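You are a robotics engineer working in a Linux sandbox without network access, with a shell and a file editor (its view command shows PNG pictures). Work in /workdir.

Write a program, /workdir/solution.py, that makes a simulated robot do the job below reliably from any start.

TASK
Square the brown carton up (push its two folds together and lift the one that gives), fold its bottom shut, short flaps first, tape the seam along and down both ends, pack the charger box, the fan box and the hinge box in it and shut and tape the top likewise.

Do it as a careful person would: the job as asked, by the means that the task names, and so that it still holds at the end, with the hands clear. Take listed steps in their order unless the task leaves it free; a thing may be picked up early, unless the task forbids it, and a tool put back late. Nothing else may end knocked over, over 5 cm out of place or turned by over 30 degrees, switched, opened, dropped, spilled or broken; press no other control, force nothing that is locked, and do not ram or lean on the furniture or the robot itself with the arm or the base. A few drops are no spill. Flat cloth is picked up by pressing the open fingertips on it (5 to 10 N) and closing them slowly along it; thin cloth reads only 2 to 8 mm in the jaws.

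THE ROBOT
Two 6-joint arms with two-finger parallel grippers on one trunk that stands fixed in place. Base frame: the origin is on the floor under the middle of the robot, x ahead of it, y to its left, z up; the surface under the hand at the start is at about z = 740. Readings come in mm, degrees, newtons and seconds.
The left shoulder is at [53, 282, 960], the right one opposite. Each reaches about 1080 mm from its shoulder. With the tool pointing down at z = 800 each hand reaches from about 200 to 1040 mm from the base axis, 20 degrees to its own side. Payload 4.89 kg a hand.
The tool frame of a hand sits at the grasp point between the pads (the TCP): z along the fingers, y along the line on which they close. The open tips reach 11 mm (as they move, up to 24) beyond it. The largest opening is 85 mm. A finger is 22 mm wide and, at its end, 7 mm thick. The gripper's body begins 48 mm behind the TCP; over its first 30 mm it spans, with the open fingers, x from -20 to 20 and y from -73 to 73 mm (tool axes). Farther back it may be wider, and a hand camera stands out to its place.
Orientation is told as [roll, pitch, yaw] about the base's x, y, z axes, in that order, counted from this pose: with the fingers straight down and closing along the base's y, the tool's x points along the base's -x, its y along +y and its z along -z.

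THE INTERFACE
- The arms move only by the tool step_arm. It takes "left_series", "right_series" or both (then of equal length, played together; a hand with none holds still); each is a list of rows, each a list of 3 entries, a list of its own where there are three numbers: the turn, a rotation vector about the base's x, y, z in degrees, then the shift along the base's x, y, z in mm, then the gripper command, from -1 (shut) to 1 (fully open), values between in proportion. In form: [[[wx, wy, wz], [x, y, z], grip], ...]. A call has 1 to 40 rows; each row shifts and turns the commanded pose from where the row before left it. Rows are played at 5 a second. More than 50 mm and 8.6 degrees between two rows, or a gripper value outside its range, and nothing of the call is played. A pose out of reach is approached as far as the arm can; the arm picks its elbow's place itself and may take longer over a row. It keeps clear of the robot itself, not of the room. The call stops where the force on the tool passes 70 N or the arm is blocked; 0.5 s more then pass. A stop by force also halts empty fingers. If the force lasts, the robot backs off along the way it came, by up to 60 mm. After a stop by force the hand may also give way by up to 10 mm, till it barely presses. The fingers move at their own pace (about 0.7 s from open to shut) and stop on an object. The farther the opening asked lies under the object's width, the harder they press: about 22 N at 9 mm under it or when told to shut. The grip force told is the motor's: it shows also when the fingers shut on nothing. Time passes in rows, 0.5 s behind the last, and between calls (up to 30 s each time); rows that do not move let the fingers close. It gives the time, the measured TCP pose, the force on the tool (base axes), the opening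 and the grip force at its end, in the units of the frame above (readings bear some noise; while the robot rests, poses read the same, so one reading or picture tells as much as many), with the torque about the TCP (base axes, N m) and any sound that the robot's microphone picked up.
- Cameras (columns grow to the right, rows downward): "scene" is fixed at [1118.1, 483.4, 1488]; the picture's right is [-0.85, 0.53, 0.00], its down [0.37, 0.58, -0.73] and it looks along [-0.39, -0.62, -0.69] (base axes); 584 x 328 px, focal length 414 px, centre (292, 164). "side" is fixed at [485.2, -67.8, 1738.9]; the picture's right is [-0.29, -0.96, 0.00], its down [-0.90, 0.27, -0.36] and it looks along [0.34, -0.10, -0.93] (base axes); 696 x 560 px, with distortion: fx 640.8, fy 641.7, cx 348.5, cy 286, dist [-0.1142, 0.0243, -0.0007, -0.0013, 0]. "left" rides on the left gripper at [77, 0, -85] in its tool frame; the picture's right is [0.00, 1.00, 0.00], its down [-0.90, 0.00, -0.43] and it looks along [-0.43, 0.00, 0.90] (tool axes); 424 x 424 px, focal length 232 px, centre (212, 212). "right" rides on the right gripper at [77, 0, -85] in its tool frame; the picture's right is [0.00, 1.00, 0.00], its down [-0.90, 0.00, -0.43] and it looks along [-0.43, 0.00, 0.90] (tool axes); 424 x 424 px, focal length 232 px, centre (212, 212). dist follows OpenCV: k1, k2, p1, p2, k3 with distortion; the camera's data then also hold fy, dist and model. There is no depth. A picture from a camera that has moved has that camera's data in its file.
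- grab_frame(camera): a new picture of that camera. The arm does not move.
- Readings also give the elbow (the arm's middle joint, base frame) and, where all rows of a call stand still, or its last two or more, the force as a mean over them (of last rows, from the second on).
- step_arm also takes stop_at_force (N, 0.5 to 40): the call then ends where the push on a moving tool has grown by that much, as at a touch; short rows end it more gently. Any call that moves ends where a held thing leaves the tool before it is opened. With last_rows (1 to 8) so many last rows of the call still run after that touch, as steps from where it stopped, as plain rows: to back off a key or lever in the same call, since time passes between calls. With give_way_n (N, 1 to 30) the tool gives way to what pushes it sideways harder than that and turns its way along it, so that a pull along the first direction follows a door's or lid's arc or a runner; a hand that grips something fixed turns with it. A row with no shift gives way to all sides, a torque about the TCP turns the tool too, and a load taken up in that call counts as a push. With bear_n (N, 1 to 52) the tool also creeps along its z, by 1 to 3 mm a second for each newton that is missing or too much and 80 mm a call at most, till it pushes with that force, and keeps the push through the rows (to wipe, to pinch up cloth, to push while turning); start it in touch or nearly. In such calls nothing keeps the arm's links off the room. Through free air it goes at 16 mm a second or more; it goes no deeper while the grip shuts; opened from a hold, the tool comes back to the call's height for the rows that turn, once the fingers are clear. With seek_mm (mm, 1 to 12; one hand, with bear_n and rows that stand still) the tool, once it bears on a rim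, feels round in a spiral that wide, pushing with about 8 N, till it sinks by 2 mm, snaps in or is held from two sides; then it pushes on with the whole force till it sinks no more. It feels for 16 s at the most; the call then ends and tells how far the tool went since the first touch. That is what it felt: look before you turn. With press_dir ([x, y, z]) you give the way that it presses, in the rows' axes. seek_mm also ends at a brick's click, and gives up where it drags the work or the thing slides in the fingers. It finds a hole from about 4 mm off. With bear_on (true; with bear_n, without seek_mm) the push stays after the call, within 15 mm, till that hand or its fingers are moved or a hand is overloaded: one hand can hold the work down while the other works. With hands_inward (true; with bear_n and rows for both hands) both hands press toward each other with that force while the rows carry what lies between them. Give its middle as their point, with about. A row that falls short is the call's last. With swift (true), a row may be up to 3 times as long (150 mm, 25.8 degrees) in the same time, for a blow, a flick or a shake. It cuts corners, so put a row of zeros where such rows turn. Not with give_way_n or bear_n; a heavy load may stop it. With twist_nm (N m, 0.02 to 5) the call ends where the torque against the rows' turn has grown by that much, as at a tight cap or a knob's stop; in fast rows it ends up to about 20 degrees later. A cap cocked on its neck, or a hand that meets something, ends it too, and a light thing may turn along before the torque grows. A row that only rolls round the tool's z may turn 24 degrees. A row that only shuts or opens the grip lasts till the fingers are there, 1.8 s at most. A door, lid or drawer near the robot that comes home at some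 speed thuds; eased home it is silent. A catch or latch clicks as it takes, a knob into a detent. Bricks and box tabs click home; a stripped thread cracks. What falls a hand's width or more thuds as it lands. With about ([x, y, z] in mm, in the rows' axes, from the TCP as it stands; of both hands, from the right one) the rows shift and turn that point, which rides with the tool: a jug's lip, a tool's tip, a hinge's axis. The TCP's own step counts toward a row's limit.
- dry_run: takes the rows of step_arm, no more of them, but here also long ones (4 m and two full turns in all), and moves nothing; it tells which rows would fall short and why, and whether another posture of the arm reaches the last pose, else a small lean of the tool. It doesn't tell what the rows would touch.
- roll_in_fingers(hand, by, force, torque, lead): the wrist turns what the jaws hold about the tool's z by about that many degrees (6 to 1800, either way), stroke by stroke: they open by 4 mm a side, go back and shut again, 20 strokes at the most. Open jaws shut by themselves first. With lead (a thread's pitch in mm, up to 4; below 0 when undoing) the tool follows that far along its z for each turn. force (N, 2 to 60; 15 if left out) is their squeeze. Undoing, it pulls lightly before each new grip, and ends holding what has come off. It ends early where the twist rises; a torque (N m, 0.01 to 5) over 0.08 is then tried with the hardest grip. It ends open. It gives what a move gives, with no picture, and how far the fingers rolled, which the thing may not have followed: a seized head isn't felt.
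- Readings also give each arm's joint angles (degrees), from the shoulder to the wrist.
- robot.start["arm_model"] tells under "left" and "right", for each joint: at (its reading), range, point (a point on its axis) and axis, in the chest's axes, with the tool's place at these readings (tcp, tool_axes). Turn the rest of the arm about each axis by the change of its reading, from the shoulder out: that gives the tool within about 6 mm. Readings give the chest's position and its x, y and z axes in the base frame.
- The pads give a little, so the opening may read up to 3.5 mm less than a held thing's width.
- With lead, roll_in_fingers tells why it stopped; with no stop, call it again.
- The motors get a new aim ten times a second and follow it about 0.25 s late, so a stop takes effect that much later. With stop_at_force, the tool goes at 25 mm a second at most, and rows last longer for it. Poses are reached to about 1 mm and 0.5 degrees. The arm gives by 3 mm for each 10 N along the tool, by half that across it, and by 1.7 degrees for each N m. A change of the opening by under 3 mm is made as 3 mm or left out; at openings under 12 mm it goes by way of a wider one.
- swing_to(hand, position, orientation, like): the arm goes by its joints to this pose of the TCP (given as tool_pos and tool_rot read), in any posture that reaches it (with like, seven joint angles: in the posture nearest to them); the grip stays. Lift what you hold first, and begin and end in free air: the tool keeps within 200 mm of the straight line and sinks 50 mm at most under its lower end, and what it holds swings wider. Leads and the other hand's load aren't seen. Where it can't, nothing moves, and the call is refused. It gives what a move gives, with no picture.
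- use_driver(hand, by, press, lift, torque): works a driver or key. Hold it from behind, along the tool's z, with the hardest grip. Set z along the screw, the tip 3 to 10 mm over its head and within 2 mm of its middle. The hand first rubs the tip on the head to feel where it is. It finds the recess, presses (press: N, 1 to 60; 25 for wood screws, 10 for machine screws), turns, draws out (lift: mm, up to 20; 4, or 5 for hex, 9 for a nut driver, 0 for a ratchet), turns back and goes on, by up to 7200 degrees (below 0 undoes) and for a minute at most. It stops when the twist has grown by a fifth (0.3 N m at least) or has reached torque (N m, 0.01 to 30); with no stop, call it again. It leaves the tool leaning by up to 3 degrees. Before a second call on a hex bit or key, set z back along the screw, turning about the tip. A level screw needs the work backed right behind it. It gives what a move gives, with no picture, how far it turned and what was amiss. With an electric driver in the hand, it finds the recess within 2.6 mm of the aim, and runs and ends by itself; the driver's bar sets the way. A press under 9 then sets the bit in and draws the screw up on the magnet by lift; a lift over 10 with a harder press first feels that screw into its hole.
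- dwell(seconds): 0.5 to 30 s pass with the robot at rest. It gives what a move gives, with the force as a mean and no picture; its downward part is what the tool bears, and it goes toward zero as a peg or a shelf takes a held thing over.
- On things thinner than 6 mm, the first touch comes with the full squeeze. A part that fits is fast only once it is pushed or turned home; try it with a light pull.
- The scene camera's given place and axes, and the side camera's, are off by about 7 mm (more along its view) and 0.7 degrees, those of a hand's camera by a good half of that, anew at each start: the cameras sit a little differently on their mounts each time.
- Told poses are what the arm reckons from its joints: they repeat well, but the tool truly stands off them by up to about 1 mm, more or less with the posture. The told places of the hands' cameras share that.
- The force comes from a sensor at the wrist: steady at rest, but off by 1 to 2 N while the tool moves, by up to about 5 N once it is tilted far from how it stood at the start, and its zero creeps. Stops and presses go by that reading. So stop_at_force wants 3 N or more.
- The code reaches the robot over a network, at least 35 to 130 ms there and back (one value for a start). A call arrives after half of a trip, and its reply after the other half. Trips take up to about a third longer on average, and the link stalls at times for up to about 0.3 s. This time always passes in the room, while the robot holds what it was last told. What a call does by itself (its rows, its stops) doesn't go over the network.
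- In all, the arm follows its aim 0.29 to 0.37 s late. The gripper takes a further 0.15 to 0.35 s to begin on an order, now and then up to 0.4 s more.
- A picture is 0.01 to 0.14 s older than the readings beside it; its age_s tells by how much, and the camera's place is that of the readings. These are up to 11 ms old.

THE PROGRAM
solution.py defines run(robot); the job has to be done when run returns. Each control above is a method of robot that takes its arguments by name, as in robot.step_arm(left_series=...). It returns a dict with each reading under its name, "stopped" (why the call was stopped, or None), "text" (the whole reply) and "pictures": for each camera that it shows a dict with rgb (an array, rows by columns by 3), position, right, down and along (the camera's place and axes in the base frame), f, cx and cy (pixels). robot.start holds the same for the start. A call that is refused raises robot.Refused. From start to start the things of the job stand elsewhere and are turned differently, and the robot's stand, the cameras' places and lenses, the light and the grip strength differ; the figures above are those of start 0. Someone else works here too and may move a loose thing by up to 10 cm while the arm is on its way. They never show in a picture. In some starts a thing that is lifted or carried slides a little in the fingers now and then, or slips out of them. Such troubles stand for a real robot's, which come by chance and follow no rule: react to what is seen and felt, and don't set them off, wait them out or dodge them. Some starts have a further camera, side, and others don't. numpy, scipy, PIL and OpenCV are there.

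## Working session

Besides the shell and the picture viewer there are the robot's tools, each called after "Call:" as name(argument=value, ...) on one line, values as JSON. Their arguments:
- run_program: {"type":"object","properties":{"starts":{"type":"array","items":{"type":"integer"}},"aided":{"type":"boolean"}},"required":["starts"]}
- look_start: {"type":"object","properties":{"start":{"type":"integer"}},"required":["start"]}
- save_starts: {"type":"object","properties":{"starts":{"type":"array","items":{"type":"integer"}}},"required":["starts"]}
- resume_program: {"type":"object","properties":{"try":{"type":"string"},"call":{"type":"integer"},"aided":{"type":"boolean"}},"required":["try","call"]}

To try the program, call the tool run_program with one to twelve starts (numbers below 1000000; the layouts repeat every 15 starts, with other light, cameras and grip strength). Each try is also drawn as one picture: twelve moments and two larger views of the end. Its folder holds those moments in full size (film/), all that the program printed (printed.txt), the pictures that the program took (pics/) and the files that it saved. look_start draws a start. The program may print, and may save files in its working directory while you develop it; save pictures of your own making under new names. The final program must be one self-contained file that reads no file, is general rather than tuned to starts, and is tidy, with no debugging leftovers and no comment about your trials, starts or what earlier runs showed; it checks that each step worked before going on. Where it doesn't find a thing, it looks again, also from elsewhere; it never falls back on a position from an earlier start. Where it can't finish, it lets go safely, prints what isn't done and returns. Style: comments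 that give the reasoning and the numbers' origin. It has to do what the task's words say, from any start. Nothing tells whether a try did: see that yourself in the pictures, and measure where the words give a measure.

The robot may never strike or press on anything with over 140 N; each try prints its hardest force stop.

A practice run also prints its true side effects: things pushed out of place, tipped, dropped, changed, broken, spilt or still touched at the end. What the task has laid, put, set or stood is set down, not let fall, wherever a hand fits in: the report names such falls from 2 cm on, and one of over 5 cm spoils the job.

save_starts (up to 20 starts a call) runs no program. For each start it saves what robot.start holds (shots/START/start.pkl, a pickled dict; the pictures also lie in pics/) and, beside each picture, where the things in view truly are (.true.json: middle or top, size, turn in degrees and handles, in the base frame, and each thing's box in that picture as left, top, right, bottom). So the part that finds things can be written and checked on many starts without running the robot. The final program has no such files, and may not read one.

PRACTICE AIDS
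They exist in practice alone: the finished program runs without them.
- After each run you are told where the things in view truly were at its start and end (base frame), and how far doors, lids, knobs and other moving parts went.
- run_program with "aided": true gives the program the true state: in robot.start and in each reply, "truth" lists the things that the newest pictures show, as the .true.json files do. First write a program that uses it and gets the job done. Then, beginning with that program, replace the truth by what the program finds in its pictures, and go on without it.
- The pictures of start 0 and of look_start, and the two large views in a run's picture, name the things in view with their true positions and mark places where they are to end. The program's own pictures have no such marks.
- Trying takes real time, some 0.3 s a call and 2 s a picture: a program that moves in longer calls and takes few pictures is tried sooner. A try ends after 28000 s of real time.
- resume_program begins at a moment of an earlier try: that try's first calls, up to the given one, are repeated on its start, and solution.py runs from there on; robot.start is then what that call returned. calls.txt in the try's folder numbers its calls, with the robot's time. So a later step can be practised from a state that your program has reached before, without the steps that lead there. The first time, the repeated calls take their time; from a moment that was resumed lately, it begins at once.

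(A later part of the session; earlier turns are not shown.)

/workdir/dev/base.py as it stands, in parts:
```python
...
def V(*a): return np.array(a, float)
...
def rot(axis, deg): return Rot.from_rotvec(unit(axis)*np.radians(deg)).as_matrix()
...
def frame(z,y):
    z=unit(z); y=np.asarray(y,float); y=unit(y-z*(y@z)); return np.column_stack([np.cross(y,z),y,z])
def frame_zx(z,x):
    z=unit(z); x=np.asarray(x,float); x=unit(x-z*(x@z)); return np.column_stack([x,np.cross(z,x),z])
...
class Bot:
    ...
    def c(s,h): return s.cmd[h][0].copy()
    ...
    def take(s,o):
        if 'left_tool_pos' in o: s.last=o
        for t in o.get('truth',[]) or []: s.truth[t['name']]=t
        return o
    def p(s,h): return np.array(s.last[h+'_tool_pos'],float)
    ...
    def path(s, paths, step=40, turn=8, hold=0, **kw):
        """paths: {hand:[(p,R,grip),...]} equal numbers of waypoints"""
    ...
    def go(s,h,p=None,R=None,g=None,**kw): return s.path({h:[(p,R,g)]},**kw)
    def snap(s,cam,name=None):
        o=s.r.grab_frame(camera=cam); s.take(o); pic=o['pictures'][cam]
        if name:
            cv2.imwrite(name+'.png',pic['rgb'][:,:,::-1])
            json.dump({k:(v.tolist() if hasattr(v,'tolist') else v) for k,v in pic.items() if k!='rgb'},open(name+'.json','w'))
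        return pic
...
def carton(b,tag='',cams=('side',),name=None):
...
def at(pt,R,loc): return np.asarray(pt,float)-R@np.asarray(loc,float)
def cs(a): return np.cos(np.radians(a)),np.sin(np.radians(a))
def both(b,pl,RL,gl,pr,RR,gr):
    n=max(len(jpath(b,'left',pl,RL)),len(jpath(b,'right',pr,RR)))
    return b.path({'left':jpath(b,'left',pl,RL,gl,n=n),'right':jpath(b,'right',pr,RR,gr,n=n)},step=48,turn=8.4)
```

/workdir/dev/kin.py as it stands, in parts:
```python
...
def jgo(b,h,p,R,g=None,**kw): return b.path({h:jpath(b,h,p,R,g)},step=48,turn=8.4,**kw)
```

```bash
cd /workdir && cat dev/kin.py dev/gunlib.py dev/e7.py dev/e5.py dev/mk.sh dev/mo.py dev/off.py
```

```text
MIR=np.diag([1.0,-1.0,1.0])
QLO=V(-170,-95,2,-66,-170,-175); QHI=V(170,112,164,273,170,175)
def fk(h,q,links=False):
    q1,q2,q3,q4,q5,q6=np.radians(q); Z=V(0,0,1)
    e=V(np.cos(q1),np.sin(q1),0); n=np.cross(Z,e); d=lambda a: e*np.sin(a)+Z*np.cos(a)
    S=V(60,-420,960); E=S+425*d(q2); W1=E+392*d(q2+q3); a5=d(q2+q3-q4+np.pi/2)
    W2=W1+134*n; W=W2+100*a5; m=np.cross(n,a5)
    z=m*np.sin(q5)+n*np.cos(q5); y0=np.cross(a5,z); x0=-a5
    x=x0*np.cos(q6)+y0*np.sin(q6); y=np.cross(z,x); R=np.column_stack([x,y,z]); p=W+242*z
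    L=[S+138*n,E+138*n,E,W1,W2,W,p]
    if h=='left': p=MIR@p; R=MIR@R@MIR; L=[MIR@l for l in L]
    return (p,R,L) if links else (p,R)
def ik(h,p,R,flip=1):
    if h=='left': p=MIR@p; R=MIR@R@MIR
    Z=V(0,0,1); z=R[:,2]; W=p-242*z-V(60,-420,960); r=np.hypot(W[0],W[1])
    if r<135: return None
    q1=np.arctan2(W[1],W[0])-np.arcsin(134/r); e=V(np.cos(q1),np.sin(q1),0); n=np.cross(Z,e)
    a5=flip*unit(np.cross(z,n)); q5=np.arctan2(z@np.cross(n,a5),z@n)
    W1=W-100*a5; a,c=W1@e,W1[2]; k=(a*a+c*c-425**2-392**2)/(2*425*392)
    if abs(k)>1: return None
    q3=np.arccos(k); q2=np.arctan2(a,c)-np.arctan2(392*np.sin(q3),425+392*k)
    q4=q2+q3+np.pi/2-np.arctan2(a5@e,a5[2]); q6=np.arctan2(R[:,0]@np.cross(a5,z),-R[:,0]@a5)
    q=np.degrees([q1,q2,q3,q4,q5,q6]); q[3]=(q[3]+76)%360-76
    return q if np.all(q>=QLO) and np.all(q<=QHI) else None
def joints(b,h): return np.delete(np.array(b.last[h+'_joint angles'],float),2)
def jpath(b,h,p,R,g=None,n=None):
    """waypoints: TCP on the straight line, the turn as the joints would make it"""
    q0=joints(b,h); q1=ik(h,p,R)
    if q1 is None: raise ValueError(f'unreachable {h} {p} {to_rpy(R)}')
    p0=b.c(h); n=n or int(max(1,np.ceil(np.abs(q1-q0).max()/6.5),np.ceil(np.linalg.norm(p-p0)/42)))
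    return [(p0+(p-p0)*k/n,fk(h,q0+(q1-q0)*k/n)[1],g) for k in range(1,n+1)]
def jgo(b,h,p,R,g=None,**kw): return b.path({h:jpath(b,h,p,R,g)},step=48,turn=8.4,**kw)
Z=V(0,0,1)
def gunpose(roller,m,phi):
    """gun frame (origin handle centre; columns u,w,z) for roller centre, travel direction m, handle elevation phi"""
    a=np.radians(phi); u=-(np.cos(a)*m+np.sin(a)*Z); w=-np.sin(a)*m+np.cos(a)*Z
    Gm=np.column_stack([u,w,np.cross(u,w)]); return roller-Gm@V(236,-35,0),Gm
def inhand(b):
    T=b.truth['red tape gun']; R=b.R('right'); p=b.p('right'); hd=R.T@(V(*T['handles'][0])-p); c=R.T@(V(*T['centre'])-p)
    u=c-hd; u[1]=0; u=unit(u); w=V(0,-1,0); return V(hd[0],0,hd[2]),np.column_stack([u,w,np.cross(u,w)])
def tool(H,roller,m,phi):
    o,Gm=gunpose(roller,m,phi); R=Gm@H[1].T; return o-R@H[0],R
def mean(b,tag,s=1.0):
    o=b.take(b.r.dwell(seconds=s)); print('   mean',tag,o['right_ft_force'],o['right_torque'],'L',o['left_ft_force'])
def run(robot):
    b=Bot(robot); T=b.truth['brown carton']
    s=rot(Z,T['yaw'])@V(1,0,0); a=np.cross(Z,s); O=V(*T['centre'][:2],740)-110*s
    RL=frame_zx(a*0.3-Z,-s); RR=frame_zx(a*0.3-Z,s); L=V(-11,0,23.8)
    pl=at(O-8*s,RL,L); pr=at(O+385*s,RR,L)
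    both(b,pl+Z*60,RL,-1,pr+Z*60,RR,-1)
    b.path({'left':[(pl+Z*10,)],'right':[(pr+Z*10,)]})
    b.go('left',pl-Z*10,step=2,stop_at_force=4); print('ltouch',b.p('left')-pl)
    b.go('right',pr-Z*10,step=2,stop_at_force=4); print('rtouch',b.p('right')-pr); b.go('right',b.c('right')+Z*1.5)
    b.go('right',b.c('right')-s*45,step=3,stop_at_force=8); b.last['stopped']=None; carton(b,'push')
    tipL=b.p('left')+RL@L; tip=b.p('right')+RR@L; print('tips',(tipL-O)@s,(tip-O)@s,tip[2])
    for i in range(9):
        b.go('right',b.c('right')-s*3+Z*1.5,step=2); carton(b,i); print('      ',(b.p('left')+RL@L-O)@s,(b.p('right')+RR@L-O)@s)
        if b.truth.get('brown carton left wall',{}).get('now',0)>8 or abs(b.f('right')[1])>45: break
Z=V(0,0,1)
def gunpose(roller,m,phi):
    """gun frame (origin handle centre; columns u,w,z) for roller centre, travel direction m, handle elevation phi"""
    a=np.radians(phi); u=-(np.cos(a)*m+np.sin(a)*Z); w=-np.sin(a)*m+np.cos(a)*Z
    Gm=np.column_stack([u,w,np.cross(u,w)]); return roller-Gm@V(236,-35,0),Gm
def inhand(b):
    T=b.truth['red tape gun']; R=b.R('right'); p=b.p('right'); hd=R.T@(V(*T['handles'][0])-p); c=R.T@(V(*T['centre'])-p)
    u=c-hd; u[1]=0; u=unit(u); w=V(0,-1,0); return V(hd[0],0,hd[2]),np.column_stack([u,w,np.cross(u,w)])
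def tool(H,roller,m,phi):
    o,Gm=gunpose(roller,m,phi); R=Gm@H[1].T; return o-R@H[0],R
def mean(b,tag,s=1.0):
    o=b.take(b.r.dwell(seconds=s)); print('   mean',tag,o['right_ft_force'],o['right_torque'],'L',o['left_ft_force'])
def run(robot):
    b=Bot(robot)
    b.go('right',V(700,-560,980),rpy(0,0,0),1); b.snap('right')
    T=b.truth['red tape gun']
    g=V(*T['centre']); yaw=T['yaw']; u=rot((0,0,1),yaw)@V(1,0,0); w=np.cross(Z,u); hd=V(*T['handles'][0])
    R=frame_zx(u*np.sin(np.radians(35))-Z*np.cos(np.radians(35)),Z); p=hd+u*35+Z*3
    jgo(b,'right',p-R[:,2]*70+Z*50,R,G(50)); b.go('right',p-R[:,2]*70); b.go('right',p,R,step=20); b.say('at'); mean(b,'empty',2)
    b.go('right',g=-1,hold=4); gun(b,'grip',name='a0')
    b.go('right',p+Z*150,step=15); gun(b,'lift',name='a1'); mean(b,'held',2)
    robot.dwell(seconds=10); gun(b,'later')
    H=inhand(b); m=V(-1,0,0); print(H)
    jgo(b,'right',*tool(H,V(890,-330,800),m,75)); gun(b,'over',cams=('right','scene'),name='b0'); mean(b,'air',2)
    H=inhand(b)
    p,R=look_pose(V(840,-330,760),V(0,-1,-0.75),230,V(0,0,1)); p,R=V(800,-190,790),frame_zx(V(0.15,-0.75,-0.66),Z)
    jgo(b,'left',p+Z*50,R,-1); o=b.go('left',p-Z*40,step=2,stop_at_force=15); b.say('left'); gun(b,'l',cams=('left',),name='b1')
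#!/bin/bash
cd /workdir; cat dev/base.py "$@" > solution.py; python3 -m py_compile solution.py && echo ok
#!/usr/bin/env python3
"""mo.py out cols scale files... : montage"""
import sys,cv2,numpy as np,os
out,n,sc=sys.argv[1],int(sys.argv[2]),float(sys.argv[3]); fs=sys.argv[4:]
ims=[]
for f in fs:
    im=cv2.imread(f); im=cv2.resize(im,None,fx=sc,fy=sc,interpolation=cv2.INTER_CUBIC if sc>1 else cv2.INTER_AREA)
    m=im.mean()
    if m<110: im=(255*(im/255.)**0.75).astype(np.uint8)
    cv2.putText(im,os.path.basename(f)[:-4],(4,16),0,0.55,(0,255,0),1); ims.append(im)
H=max(i.shape[0] for i in ims); W=max(i.shape[1] for i in ims)
ims=[cv2.copyMakeBorder(i,0,H-i.shape[0],0,W-i.shape[1],cv2.BORDER_CONSTANT) for i in ims]
while len(ims)%n: ims.append(np.zeros_like(ims[0]))
cv2.imwrite(out,np.vstack([np.hstack(ims[i:i+n]) for i in range(0,len(ims),n)]))
import pickle
exec(open('/workdir/dev/base.py').read()); exec(open('/workdir/dev/kin.py').read())
```

View /workdir/start0/pics/000_side.png

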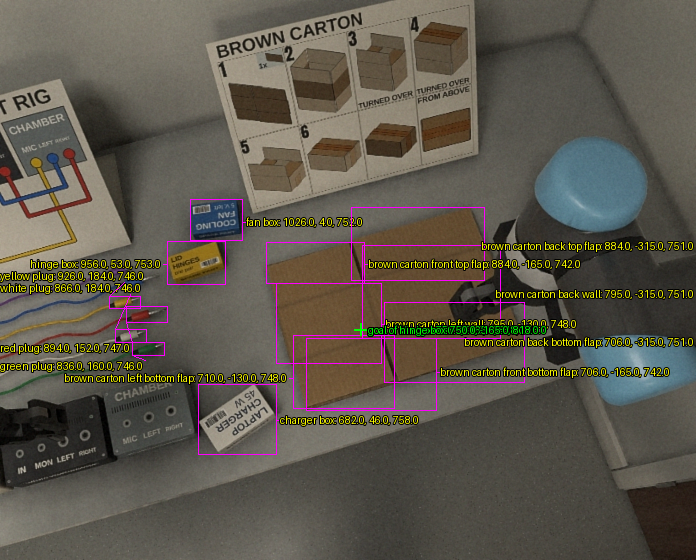

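```bash
cd /workdir && ls shots/0 shots/0/pics; python3 -c "
import json,glob
for f in glob.glob('shots/0/pics/*side*.true.json'):
    d=json.load(open(f))
    for t in (d if isinstance(d,list) else d.get('things',d)):
        if 'carton' in t['name'] or 'box' in t['name'] or 'tape' in t['name']: print(t)
"; cat runs/013_start0/printed.txt; cat runs/013_start0/calls.txt; ls runs/013_start0 runs/013_start0/film
```

```text
shots/0:
pics
start.pkl

shots/0/pics:
000_left.json
000_left.png
000_left.true.json
000_right.json
000_right.png
000_right.true.json
000_scene.json
000_scene.png
000_scene.true.json
000_side.json
000_side.png
000_side.true.json
{'name': 'brown carton', 'centre': [795.0, -165.0, 742.0], 'size': [220.0, 101.0, 4.0], 'yaw': -90.0, 'tilt': 0, 'foot_top_z': [740.0, 743.0]}
{'name': 'charger box', 'centre': [682.0, 46.0, 758.0], 'size': [100.0, 55.0, 36.0], 'yaw': 109.0, 'tilt': 0, 'foot_top_z': [740.0, 776.0], 'box': [198, 384, 276, 454]}
{'name': 'brown carton inside', 'top': [750.0, -165.0, 818.0], 'size': [208.0, 138.0], 'yaw': -90.0}
{'name': 'fan box', 'centre': [1026.0, 4.0, 752.0], 'size': [80.0, 56.0, 24.0], 'yaw': 82.0, 'tilt': 0, 'foot_top_z': [740.0, 764.0], 'box': [190, 199, 242, 240]}
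{'name': 'hinge box', 'centre': [956.0, 53.0, 753.0], 'size': [85.0, 42.0, 26.0], 'yaw': -87.0, 'tilt': 0, 'foot_top_z': [740.0, 766.0], 'box': [167, 241, 225, 284]}
{'name': 'brown carton back bottom flap', 'centre': [706.0, -315.0, 751.0], 'handles': [[676.0, -351.0, 751.0]], 'moves': 'turns', 'axis': [0.0, -1.0, 0.0], 'pivot': [744.0, -315.0, 751.0], 'now': 0.0, 'shut_open': [90.0, 0.0], 'box': [384, 302, 524, 382]}
{'name': 'brown carton back wall', 'centre': [795.0, -315.0, 751.0], 'moves': 'turns', 'axis': [-1.0, 0.0, 0.0], 'pivot': [795.0, -425.0, 749.0], 'now': 178.0, 'shut_open': [90.0, 0.0], 'box': [362, 245, 500, 338]}
{'name': 'brown carton front bottom flap', 'centre': [706.0, -165.0, 742.0], 'handles': [[676.0, -129.0, 742.0]], 'moves': 'turns', 'axis': [0.0, 1.0, 0.0], 'pivot': [744.0, -165.0, 742.0], 'now': 0.0, 'shut_open': [90.0, 0.0], 'box': [306, 338, 436, 410]}
{'name': 'brown carton left bottom flap', 'centre': [710.0, -130.0, 748.0], 'handles': [[680.0, -154.0, 749.0]], 'moves': 'turns', 'axis': [0.0, -1.0, 0.03], 'pivot': [748.0, -130.0, 748.0], 'now': 0.0, 'shut_open': [90.0, 0.0], 'box': [293, 335, 394, 408]}
{'name': 'brown carton back top flap', 'centre': [884.0, -315.0, 751.0], 'handles': [[914.0, -315.0, 751.0]], 'moves': 'turns', 'axis': [0.0, 1.0, 0.0], 'pivot': [846.0, -315.0, 751.0], 'now': 0.0, 'shut_open': [90.0, 0.0], 'box': [351, 207, 484, 280]}
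{'name': 'brown carton left wall', 'centre': [795.0, -130.0, 748.0], 'moves': 'turns', 'axis': [-1.0, 0.0, 0.0], 'pivot': [795.0, -205.0, 749.0], 'now': 2.0, 'shut_open': [90.0, 0.0], 'box': [276, 283, 381, 363]}
{'name': 'brown carton front top flap', 'centre': [884.0, -165.0, 742.0], 'handles': [[914.0, -165.0, 742.0]], 'moves': 'turns', 'axis': [0.0, -1.0, 0.0], 'pivot': [846.0, -165.0, 742.0], 'now': 0.0, 'shut_open': [90.0, 0.0], 'box': [266, 242, 364, 283]}
ltouch [0.6 1.  0.4]
rtouch [0.  0.  1.2]
  <push> t=12.8 c[796.0, -153.0, 742.0] yaw-90.0 tilt0 kbf=0 ktf=0 kw=178 fbf=0 ftf=0 lbf=0 ltf=0 lw=2  | FL [0.7, 0.7, 0.8] FR [-0.7, -1.2, 0.7] 
tips -11.899999999999999 357.0 742.3037344117366
  <0> t=13.9 c[796.0, -152.0, 742.0] yaw-90.0 tilt0 kbf=0 ktf=0 kw=178 fbf=0 ftf=0 lbf=0 ltf=0 lw=2  | FL [0.5, 2.5, 0.7] FR [-0.9, -4.4, 0.1] 
       -12.600000000000001 355.9
  <1> t=15.0 c[796.0, -150.0, 743.0] yaw-90.0 tilt0 kbf=0 ktf=0 kw=178 fbf=0 ftf=0 lbf=0 ltf=0 lw=2  | FL [0.9, 6.4, 1.1] FR [-0.4, -7.9, 0.3] 
       -13.899999999999999 354.5
  <2> t=16.2 c[796.0, -148.0, 743.0] yaw-90.0 tilt1 kbf=0 ktf=0 kw=178 fbf=0 ftf=0 lbf=0 ltf=0 lw=2  | FL [0.6, 9.8, 0.9] FR [-0.8, -11.9, 0.6] 
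       -15.700000000000003 352.7
  <3> t=17.3 c[797.0, -147.0, 744.0] yaw-90.0 tilt1 kbf=0 ktf=0 kw=178 fbf=0 ftf=0 lbf=0 ltf=0 lw=2  | FL [0.9, 13.3, 1.1] FR [-0.6, -15.2, 0.9] 
       -16.800000000000004 351.1
  <4> t=18.4 c[797.0, -146.0, 744.0] yaw-90.0 tilt1 kbf=0 ktf=0 kw=178 fbf=0 ftf=0 lbf=0 ltf=0 lw=2  | FL [0.7, 17.0, 2.0] FR [-0.4, -20.1, 0.9] 
       -18.200000000000003 349.6
  <5> t=19.6 c[797.0, -144.0, 745.0] yaw-90.0 tilt1 kbf=0 ktf=0 kw=178 fbf=0 ftf=0 lbf=0 ltf=0 lw=2  | FL [-0.2, 20.2, 2.8] FR [-0.7, -22.9, 0.9] 
       -19.5 348.1
  <6> t=20.7 c[797.0, -143.0, 745.0] yaw-90.0 tilt2 kbf=0 ktf=0 kw=178 fbf=0 ftf=0 lbf=0 ltf=0 lw=2  | FL [0.1, 24.4, 2.9] FR [-0.9, -26.6, 1.0] 
       -21.1 346.0
  <7> t=21.9 c[797.0, -142.0, 742.0] yaw-90.0 tilt0 kbf=-0 ktf=-0 kw=173 fbf=0 ftf=0 lbf=-0 ltf=-0 lw=7  | FL [0.2, 27.0, 3.2] FR [-0.9, -30.0, 2.5] 
       -21.800000000000004 344.4
  <8> t=23.0 c[798.0, -141.0, 742.0] yaw-90.0 tilt0 kbf=-0 ktf=-0 kw=172 fbf=0 ftf=0 lbf=-0 ltf=-0 lw=8  | FL [0.4, 29.6, 3.9] FR [-1.7, -32.6, 2.9] 
       -23.0 343.1
1 3.9 s step_arm
2 5.0 s step_arm
3 6.9 s step_arm
4 8.8 s step_arm
5 9.7 s step_arm
6 12.8 s step_arm
7 12.8 s grab_frame
8 13.9 s step_arm
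9 13.9 s grab_frame
10 15.0 s step_arm
11 15.1 s grab_frame
12 16.2 s step_arm
13 16.2 s grab_frame
14 17.3 s step_arm
15 17.4 s grab_frame
16 18.4 s step_arm
17 18.5 s grab_frame
18 19.6 s step_arm
19 19.6 s grab_frame
20 20.7 s step_arm
21 20.8 s grab_frame
22 21.9 s step_arm
23 21.9 s grab_frame
24 23.0 s step_arm
25 23.0 s grab_frame
runs/013_start0:
calls.txt
film
film.png
pics
printed.txt
solution.py

runs/013_start0/film:
00_0s.png
01_0s.png
02_7s.png
03_7s.png
04_7s.png
05_13s.png
06_13s.png
07_18s.png
08_18s.png
09_18s.png
10_23s.png
11_23s.png
```

```bash
cd /workdir && python3 -c "
import cv2
im=cv2.imread('shots/0/pics/000_side.png'); c=im[0:220,195:490]; c=cv2.resize(c,None,fx=3.5,fy=3.5,interpolation=cv2.INTER_CUBIC); c=(255*(c/255.)**0.7).astype('uint8'); cv2.imwrite('tmp/a.png',c)"
```

```text
(no output)
```

View /workdir/tmp/a.png

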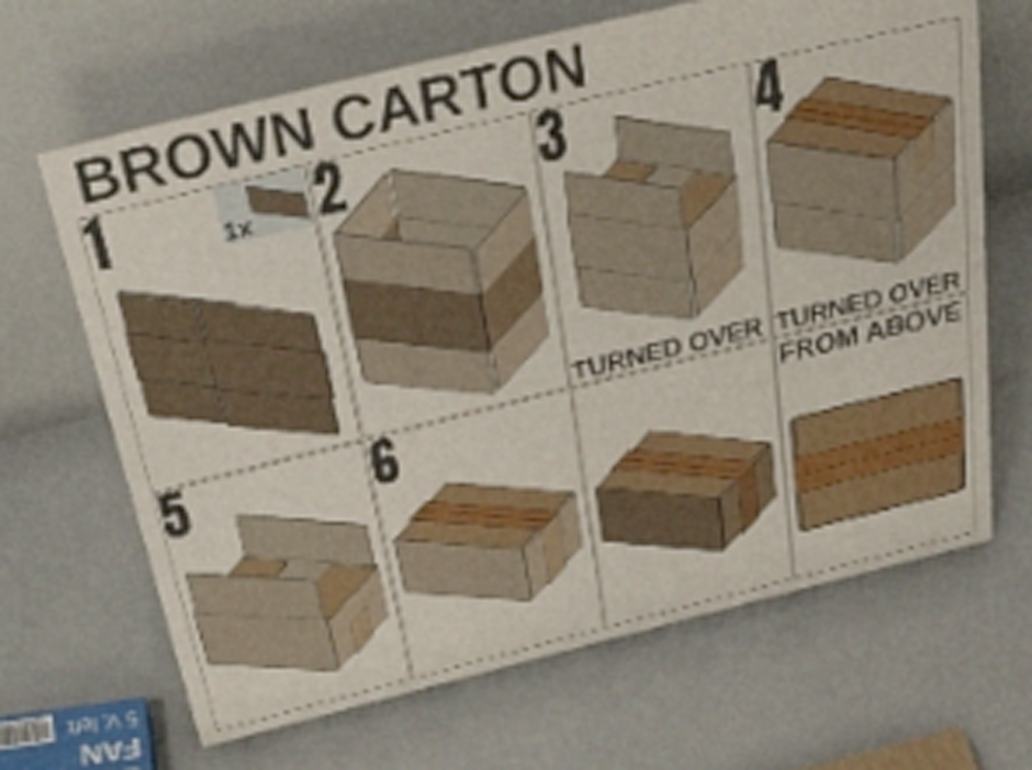

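```bash
cd /workdir && cat > dev/lay.py <<'E'
import json,glob,numpy as np,cv2
ims=[]
for n in range(15):
    T={}
    for f in glob.glob(f'shots/{n}/pics/*.true.json'):
        d=json.load(open(f))
        for t in (d if isinstance(d,list) else d.get('things',d)): T[t['name']]=t
    k=0.33; im=np.full((int(650*k),int(1150*k),3),255,np.uint8)
    P=lambda x,y:(int((400-y)*k),int((1200-x)*k))
    def rect(c,yaw,a0,a1,b0,b1,col):
        u=np.array([np.cos(np.radians(yaw)),np.sin(np.radians(yaw))]); w=np.array([-u[1],u[0]]); c=np.array(c[:2])
        cv2.polylines(im,[np.array([P(*(c+u*a+w*b)) for a,b in((a0,b0),(a1,b0),(a1,b1),(a0,b1))])],True,col,1)
    for x in(600,800,1000): cv2.line(im,P(x,400),P(x,-750),(220,220,220))
    for y in(200,0,-200,-400,-600): cv2.line(im,P(550,y),P(1200,y),(220,220,220))
    for nm,t in T.items():
        if nm=='brown carton': rect(t['centre'],t['yaw'],-110,260,-126,126,(0,80,160))
        elif 'size' in t and 'centre' in t:
            s=t['size']; rect(t['centre'],t['yaw'],-s[0]/2,s[0]/2,-s[1]/2,s[1]/2,(255,0,0) if nm.endswith('box') and nm.split()[0] in('fan','hinge','charger') else (0,0,255) if 'gun' in nm else (90,90,90))
    cv2.putText(im,str(n),(3,15),0,.5,(0,0,0)); cv2.rectangle(im,(0,0),(im.shape[1]-1,im.shape[0]-1),(0,0,0)); ims.append(im)
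    if n==0: print([ (k,t.get('centre'),t.get('size')) for k,t in T.items() if 'carton' not in k])
cv2.imwrite('tmp/a.png',np.vstack([np.hstack(ims[i:i+3]) for i in range(0,15,3)]))
E
python3 dev/lay.py; cat runs/005_start0/printed.txt | cut -c1-220 | tail -30
```

```text
[('charger box', [682.0, 46.0, 758.0], [100.0, 55.0, 36.0]), ('fan box', [1026.0, 4.0, 752.0], [80.0, 56.0, 24.0]), ('hinge box', [956.0, 53.0, 753.0], [85.0, 42.0, 26.0]), ('green plug', [836.0, 160.0, 746.0], [12.0, 12.0, 52.0]), ('white plug', [866.0, 184.0, 746.0], [12.0, 12.0, 52.0]), ('red plug', [894.0, 152.0, 747.0], [14.0, 14.0, 68.0]), ('yellow plug', [926.0, 184.0, 746.0], [12.0, 12.0, 52.0])]
[0] t=5.2 stop=None | l [670.4, 255.8, 1038.5] [0.0, 0.0, 0.0] F[0.6, -0.8, -0.6] g85.2 | r [909.3, -594.6, 901.2] [-0.1, 8.8, 3.8] F[-0.8, 0.1, 0.2] g85.2
[1] t=7.6 stop=None | l [670.3, 256.0, 1038.6] [0.0, 0.0, 0.0] F[-0.1, -0.6, -0.5] g85.2 | r [959.2, -575.9, 818.9] [-31.4, 7.2, 0.7] F[0.7, -1.0, 1.2] g85.2
  <pre> t=15.9 c[795.0, -165.0, 742.0] yaw-90.0 tilt0 kbf=0 ktf=0 kw=178 fbf=0 ftf=0 lbf=0 ltf=0 lw=2  | FL [0.3, -0.9, -0.6] FR [-4.1, 2.1, 13.0] 
[] t=15.9 stop=None | l [795.4, -39.9, 767.7] [-9.7, -0.1, -0.1] F[0.3, -0.9, -0.6] g0.0 | r [796.2, -452.9, 771.6] [29.4, -0.4, 0.0] F[-4.1, 2.1, 13.0] g0.0
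  <370> t=17.7 c[796.0, -161.0, 742.0] yaw-90.0 tilt0 kbf=0 ktf=0 kw=178 fbf=0 ftf=0 lbf=0 ltf=0 lw=2  | FL [0.5, -0.5, -1.0] FR [-3.2, -0.9, 8.4] 
  <360> t=19.0 c[797.0, -155.0, 742.0] yaw-91.0 tilt0 kbf=0 ktf=0 kw=178 fbf=0 ftf=0 lbf=0 ltf=0 lw=2  | FL [0.1, 7.3, -0.9] FR [-2.0, -7.7, 0.3] 
  <350> t=20.6 c[798.0, -148.0, 743.0] yaw-91.0 tilt0 kbf=0 ktf=0 kw=178 fbf=-0 ftf=-0 lbf=0 ltf=0 lw=2  | FL [0.7, 22.0, -1.7] FR [-2.9, -21.7, 0.3] 
  <15> t=21.9 c[798.0, -144.0, 742.0] yaw-91.0 tilt0 kbf=-0 ktf=-0 kw=167 fbf=0 ftf=0 lbf=-0 ltf=-0 lw=13 rtf=-0  | FL [-0.2, 30.4, -2.5] FR [-3.6, -31.7, 5.1] 
  <30> t=23.3 c[797.0, -135.0, 742.0] yaw-91.0 tilt0 kbf=-0 ktf=-0 kw=156 fbf=0 ftf=0 lbf=-0 ltf=0 lw=24 rtf=-0  | FL [-1.1, 17.1, 14.0] FR [-3.4, -22.5, 5.9] 
  <45> t=24.6 c[798.0, -135.0, 742.0] yaw-91.0 tilt0 kbf=-0 ktf=-0 kw=143 fbf=0 ftf=0 lbf=-0 ltf=0 lw=37 rtf=-0  | FL [-3.5, 22.8, 19.9] FR [-0.7, -19.3, 7.9] 
  <60> t=26.0 c[798.0, -138.0, 742.0] yaw-91.0 tilt0 kbf=-0 ktf=-0 kw=129 fbf=0 ftf=0 lbf=-0 ltf=0 lw=51 rtf=-0  | FL [-4.8, 26.6, 26.8] FR [-4.6, -20.2, 12.5] 
  <75> t=27.6 c[798.0, -139.0, 742.0] yaw-91.0 tilt0 kbf=-0 ktf=-0 kw=116 fbf=0 ftf=0 lbf=-0 ltf=0 lw=64 rtf=-0  | FL [-7.4, 40.7, 31.4] FR [-5.9, -24.7, 25.2] 
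  <90> t=29.3 c[798.0, -140.0, 743.0] yaw-91.0 tilt1 kbf=-0 ktf=-0 kw=109 fbf=0 ftf=0 lbf=-0 ltf=0 lw=71 rtf=-0  | FL [0.5, 1.9, -2.0] FR [-4.9, -0.9, 1.6] stopped in row 4 (right hand): the force on the tool passed its 
  <back> t=32.4 c[799.0, -126.0, 742.0] yaw-90.0 tilt0 kbf=0 ktf=0 kw=159 fbf=0 ftf=0 lbf=-0 ltf=-0 lw=21 rtf=-0  | FL [0.2, -0.9, -1.5] FR [-5.2, 2.1, 0.7] 
  <later> t=32.4 c[799.0, -126.0, 742.0] yaw-90.0 tilt0 kbf=0 ktf=0 kw=159 fbf=0 ftf=0 lbf=-0 ltf=-0 lw=21 rbf=-0 rtf=-0  | FL [0.2, -0.9, -1.5] FR [-5.2, 2.1, 0.7] 
```

View /workdir/tmp/a.png

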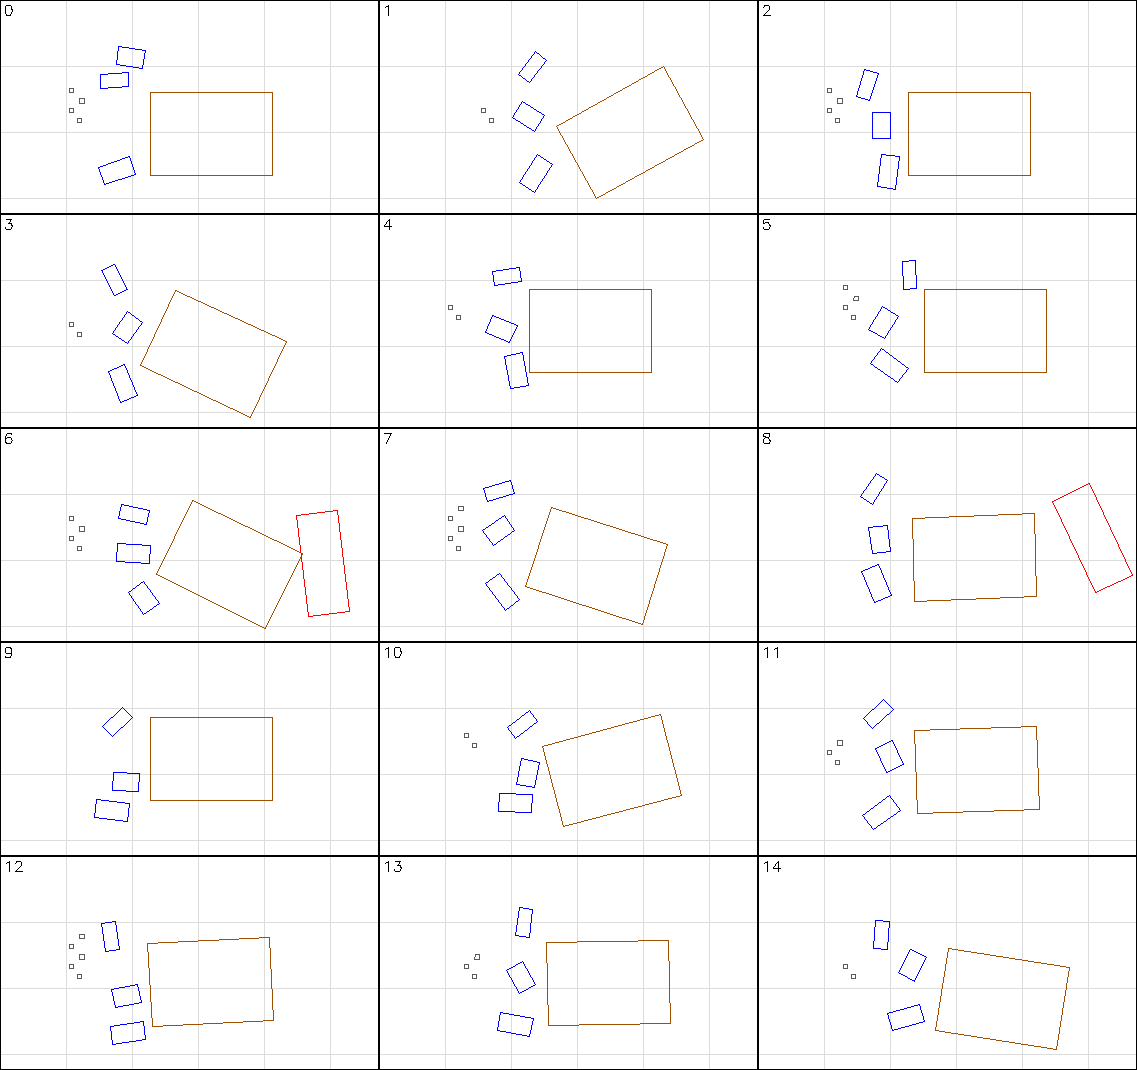

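```bash
cd /workdir && cat > dev/e8.py <<'E'
def run(robot):
    b=Bot(robot); T=b.truth['brown carton']
    s=rot(Z,T['yaw'])@V(1,0,0); a=np.cross(Z,s); O=V(*T['centre'][:2],740)-110*s
    RL=frame_zx(a*0.3-Z,-s); RR=frame_zx(a*0.3-Z,s); L=V(-11,0,23.8)
    pl=at(O-8*s,RL,L); pr=at(O+385*s,RR,L)
    both(b,pl+Z*60,RL,-1,pr+Z*60,RR,-1)
    b.path({'left':[(pl+Z*10,)],'right':[(pr+Z*10,)]})
    b.go('left',pl-Z*10,step=2,stop_at_force=4); b.go('right',pr-Z*10,step=2,stop_at_force=4); b.go('right',b.c('right')+Z*1.5)
    b.go('right',b.c('right')-s*45,step=3,stop_at_force=8); b.last['stopped']=None; carton(b,'push')
    tipL=b.p('left')+RL@L; tip=b.p('right')+RR@L; O=tipL.copy(); O[2]=740; z0=tip[2]
    def right(sv,h,R=RR): return (at(O+s*sv+Z*(z0-740+h),R,L),R)
    def left(t):
        R=rot(a,-t)@RL if (rot(a,-t)@RL)[:,2]@s>0 else rot(a,t)@RL
        return (at(tipL,R,L),R)
    def rep(t):
        o=b.take(robot.dwell(seconds=0.5)); carton(b,t); print('      tips',(b.p('left')+b.R('left')@L-O)@s,(b.p('right')+b.R('right')@L-O)@s,(b.p('right')+b.R('right')@L)[2]-z0)
    b.path({'right':[right(345,12)]},step=2); rep('pre')
    def arc(al,pre): c,sn=cs(al); return right(220+150*c-pre,150*sn-4)
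    for al,pre,t in((15,16,0),(25,9,0),(40,5,5),(55,3,15),(70,2,25),(80,2,30),(90,2,35)):
        b.path({'right':[arc(al,pre)],'left':[left(t)]},step=8,turn=3); rep(al)
    b.snap('scene','a90')
    for al in(75,60,45,30):
        b.path({'right':[arc(al,-2)]},step=8,turn=3); rep(al)
E
dev/mk.sh dev/kin.py dev/e8.py
```

```text
ok
```

Call:
run_program(starts=[0], aided=true)

```text
start 0: the program ran to its end; ended at 48 s after 44 calls; force stops 0; side effects: side bench is still touched; carton is still touched; picture: runs/014_start0/film.png
truly, at the start (base frame, mm): brown carton middle [795.0, -165.0, 742.0], turned -90.0 degrees; charger box middle [682.0, 46.0, 758.0], turned 109.0 degrees; brown carton inside top [750.0, -165.0, 818.0], turned -90.0 degrees; fan box middle [1026.0, 4.0, 752.0], turned 82.0 degrees; hinge box middle [956.0, 53.0, 753.0], turned -87.0 degrees; brown carton back bottom flap middle [706.0, -315.0, 751.0], turned to 0.0 degrees (shut 90.0, open 0.0); brown carton back wall middle [795.0, -315.0, 751.0], turned to 178.0 degrees (shut 90.0, open 0.0); brown carton front bottom flap middle [706.0, -165.0, 742.0], turned to 0.0 degrees (shut 90.0, open 0.0); green plug middle [836.0, 160.0, 746.0], turned 1.0 degrees; brown carton left bottom flap middle [710.0, -130.0, 748.0], turned to 0.0 degrees (shut 90.0, open 0.0); white plug middle [866.0, 184.0, 746.0], turned 1.0 degrees; brown carton back top flap middle [884.0, -315.0, 751.0], turned to 0.0 degrees (shut 90.0, open 0.0); brown carton left wall middle [795.0, -130.0, 748.0], turned to 2.0 degrees (shut 90.0, open 0.0); red plug middle [894.0, 152.0, 747.0], turned 179.0 degrees; yellow plug middle [926.0, 184.0, 746.0], turned 1.0 degrees; brown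 carton front top flap middle [884.0, -165.0, 742.0], turned to 0.0 degrees (shut 90.0, open 0.0)
truly, at the end (base frame, mm): brown carton middle [797.0, -149.0, 748.0], turned -90.0 degrees; charger box middle [682.0, 46.0, 758.0], turned 109.0 degrees; brown carton inside top [753.0, -153.0, 825.0], turned -90.0 degrees; fan box middle [1026.0, 4.0, 752.0], turned 82.0 degrees; hinge box middle [956.0, 53.0, 753.0], turned -87.0 degrees; brown carton left wall middle [797.0, -100.0, 801.0], turned to 37.9 degrees (shut 90.0, open 0.0); brown carton right wall middle [796.0, -322.0, 785.0], turned to 37.9 degrees (shut 90.0, open 0.0); brown carton left bottom flap middle [712.0, -100.0, 801.0], turned to -0.0 degrees (shut 90.0, open 0.0); brown carton right bottom flap middle [712.0, -321.0, 784.0], turned to -0.0 degrees (shut 90.0, open 0.0); brown carton left top flap middle [882.0, -100.0, 801.0], turned to -0.0 degrees (shut 90.0, open 0.0); brown carton back wall middle [797.0, -273.0, 837.0], turned to 142.1 degrees (shut 90.0, open 0.0); brown carton right top flap middle [881.0, -322.0, 784.0], turned to -0.0 degrees (shut 90.0, open 0.0); brown carton front bottom flap middle [708.0, -149.0, 748.0], turned to 0.0 degrees (shut 90.0, open 0.0); brown carton back bottom flap middle [708.0, -272.0, 837.0], turned to -0.0 degrees (shut 90.0, open 0.0); brown carton back top flap middle [886.0, -273.0, 837.0], turned to -0.0 degrees (shut 90.0, open 0.0); brown carton front top flap middle [886.0, -149.0, 748.0], turned to -0.0 degrees (shut 90.0, open 0.0)
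truly, parts that move: brown carton back bottom flap turns from 90 (shut) to 0 (open) degrees: 0 at the start, 0 to 0 on the way, -0 at the end; brown carton back wall turns from 90 (shut) to 0 (open) degrees: 178 at the start, 86.8 to 178 on the way, 142.1 at the end; brown carton front bottom flap turns from 90 (shut) to 0 (open) degrees: 0 at the start, 0 to 0 on the way, 0 at the end; brown carton left bottom flap turns from 90 (shut) to 0 (open) degrees: 0 at the start, 0 to 0 on the way, -0 at the end; brown carton back top flap turns from 90 (shut) to 0 (open) degrees: 0 at the start, 0 to 0 on the way, -0 at the end; brown carton left wall turns from 90 (shut) to 0 (open) degrees: 2 at the start, 2 to 93.2 on the way, 37.9 at the end; brown carton front top flap turns from 90 (shut) to 0 (open) degrees: 0 at the start, 0 to 0 on the way, -0 at the end; brown carton left top flap turns from 90 (shut) to 0 (open) degrees: 0 at the start, 0 to 0 on the way, -0 at the end
=0 ftf=0 lbf=-0 ltf=-0 lw=16 rbf=-0  | FL [0.6, 19.6, 1.4] FR [-1.3, -18.1, 3.1] 
      tips -8.007246183668535 356.04360210967235 37.36681884072675
  <25> t=22.3 c[797.0, -149.0, 742.0] yaw-90.0 tilt0 kbf=-0 ktf=-0 kw=154 fbf=0 ftf=0 lbf=-0 ltf=-0 lw=26 rbf=-0  | FL [0.8, 13.3, 0.5] FR [-0.5, -10.6, 3.4] 
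      tips -4.511371709174298 351.14821324118424 61.143335583696626
  <40> t=25.1 c[797.0, -151.0, 743.0] yaw-90.0 tilt0 kbf=-0 ktf=-0 kw=138 fbf=0 ftf=0 lbf=-0 ltf=-0 lw=42 rbf=-0  | FL [0.2, 9.2, 3.7] FR [-0.7, -5.7, 2.1] 
      tips -2.8235357198656885 332.45683349057555 94.18201004501805
  <55> t=27.9 c[797.0, -151.0, 745.0] yaw-90.0 tilt1 kbf=-0 ktf=-0 kw=122 fbf=0 ftf=0 lbf=-0 ltf=-0 lw=58 rbf=-0 rtf=-0  | FL [-1.0, 8.3, 8.8] FR [-0.8, -3.5, 0.9] 
      tips -1.8333962196879054 304.0657272171049 120.00892099015743
  <70> t=30.7 c[797.0, -150.0, 747.0] yaw-90.0 tilt2 kbf=-0 ktf=-0 kw=107 fbf=0 ftf=0 lbf=-0 ltf=-0 lw=73 rbf=-0 rtf=-0 rw=73  | FL [-2.2, 8.8, 13.2] FR [-0.8, -2.2, 0.9] 
      tips -2.6974157039871045 269.65384079046646 138.10892099015746
  <80> t=33.3 c[797.0, -149.0, 748.0] yaw-90.0 tilt3 kbf=-0 ktf=-0 kw=97 fbf=0 ftf=0 lbf=-0 ltf=-0 lw=83 rbf=-0 rtf=-0 rw=83  | FL [-2.4, 10.0, 17.3] FR [-1.6, -2.0, 0.7] 
      tips -3.5245249779860255 245.05384079046647 144.8089209901574
  <90> t=36.0 c[797.0, -149.0, 749.0] yaw-90.0 tilt3 kbf=-0 ktf=-0 kw=87 fbf=0 ftf=0 lbf=-0 ltf=-0 lw=93 rbf=-0 rtf=-0 rw=93  | FL [-4.6, 12.5, 19.2] FR [-1.0, -1.4, 1.3] 
      tips -3.680442770289211 218.4538407904665 147.60892099015746
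  <75> t=39.9 c[797.0, -149.0, 750.0] yaw-90.0 tilt3 kbf=-0 ktf=-0 kw=104 fbf=0 ftf=0 lbf=-0 ltf=-0 lw=76 rbf=-0 rtf=-0 rw=76  | FL [-3.6, 11.6, 19.5] FR [-1.0, -1.5, 1.0] 
      tips -3.565603097444146 260.7538407904665 141.60892099015746
  <60> t=42.7 c[797.0, -149.0, 748.0] yaw-90.0 tilt3 kbf=-0 ktf=-0 kw=118 fbf=0 ftf=-0 lbf=-0 ltf=-0 lw=62 rbf=-0 rtf=-0  | FL [-3.8, 11.9, 19.3] FR [-0.9, -1.1, 0.8] 
      tips -3.5532123398279576 296.55384079046644 126.00892099015743
  <45> t=45.5 c[797.0, -149.0, 748.0] yaw-90.0 tilt3 kbf=-0 ktf=-0 kw=135 fbf=0 ftf=-0 lbf=-0 ltf=-0 lw=45 rbf=-0 rtf=-0  | FL [-3.3, 11.7, 19.2] FR [-0.4, -0.8, 1.2] 
      tips -3.453212339827956 327.4538407904665 102.10892099015746
  <30> t=48.3 c[797.0, -149.0, 748.0] yaw-90.0 tilt3 kbf=-0 ktf=-0 kw=142 fbf=0 ftf=-0 lbf=-0 ltf=-0 lw=38 rbf=-0 rtf=-0  | FL [-3.9, 12.2, 19.6] FR [-0.9, -0.3, 1.0] 
      tips -3.453212339827956 351.4538407904665 71.20892099015748
```

```bash
cd /workdir
cat > dev/e9.py <<'E'
def run(robot):
    b=Bot(robot); T=b.truth['brown carton']
    s=rot(Z,T['yaw'])@V(1,0,0); a=np.cross(Z,s); O=V(*T['centre'][:2],740)-110*s
    RL=frame_zx(a*0.3-Z,-s); RR=frame_zx(a*0.3-Z,s); L=V(-11,0,23.8)
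    pl=at(O-8*s,RL,L); pr=at(O+385*s,RR,L)
    both(b,pl+Z*60,RL,-1,pr+Z*60,RR,-1)
    b.path({'left':[(pl+Z*10,)],'right':[(pr+Z*10,)]})
    b.go('left',pl-Z*10,step=2,stop_at_force=4); b.go('right',pr-Z*10,step=2,stop_at_force=4); b.go('right',b.c('right')+Z*1.5)
    b.go('right',b.c('right')-s*45,step=3,stop_at_force=8); b.last['stopped']=None
    tipL=b.p('left')+RL@L; tip=b.p('right')+RR@L; O=tipL.copy(); O[2]=740; z0=tip[2]
    def right(sv,h,R=RR): return (at(O+s*sv+Z*(z0-740+h),R,L),R)
    def left(t):
        R=rot(a,-t)@RL if (rot(a,-t)@RL)[:,2]@s>0 else rot(a,t)@RL
        return (at(tipL+Z*22*np.sin(np.radians(t)),R,L),R)
    def rep(t):
        carton(b,t); print('      tips',(b.p('left')+b.R('left')@L-O)@s,(b.p('right')+b.R('right')@L-O)@s,(b.p('right')+b.R('right')@L)[2]-z0)
    b.path({'right':[right(345,12)]},step=2)
    def arc(al,pre): c,sn=cs(al); return right(220+150*c-pre,150*sn-5)
    W=((15,16,0),(25,9,0),(40,4,0),(55,1,5),(70,0,15),(80,0,22),(90,0,25))
    b.path({'right':[arc(al,pre) for al,pre,t in W],'left':[left(t) for al,pre,t in W]},step=10,turn=4); rep(90)
    b.path({'right':[arc(al,0) for al in(75,60,48)]},step=15); rep(48)
    b.go('left',b.c('left')-s*8+Z*20); b.go('left',b.c('left')-s*10+Z*130); rep('free')
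    c35,s35=cs(35); R=frame(a*s35-Z*c35,-s); p=at(O+s*110-a*110+Z*3.5,R,V(0,0,11))
    jgo(b,'left',p-a*70+Z*150,R,1); b.go('left',p-a*50+Z*20); b.snap('left','m0'); b.go('left',p+Z*16); b.go('left',p-Z*10,step=2,stop_at_force=6); b.go('left',b.c('left')-Z*2); rep('in'); b.snap('scene','s0')
    def wall(al):
        c,sn=cs(al); r=np.interp(al,[75,110],[146,125]); return right(220+r*c+3.3*sn*(al>75),r*sn-3.3*c*(al>75)+1)
    for top in(110,125,140):
        b.path({'right':[wall(al) for al in range(top-60,top+1,5)]},step=15); rep(top); b.snap('scene','s%d'%top)
        b.path({'right':[wall(al) for al in range(top,top-61,-5)]},step=15); rep('rest')
E
dev/mk.sh dev/kin.py dev/e9.py
```

```text
ok
```

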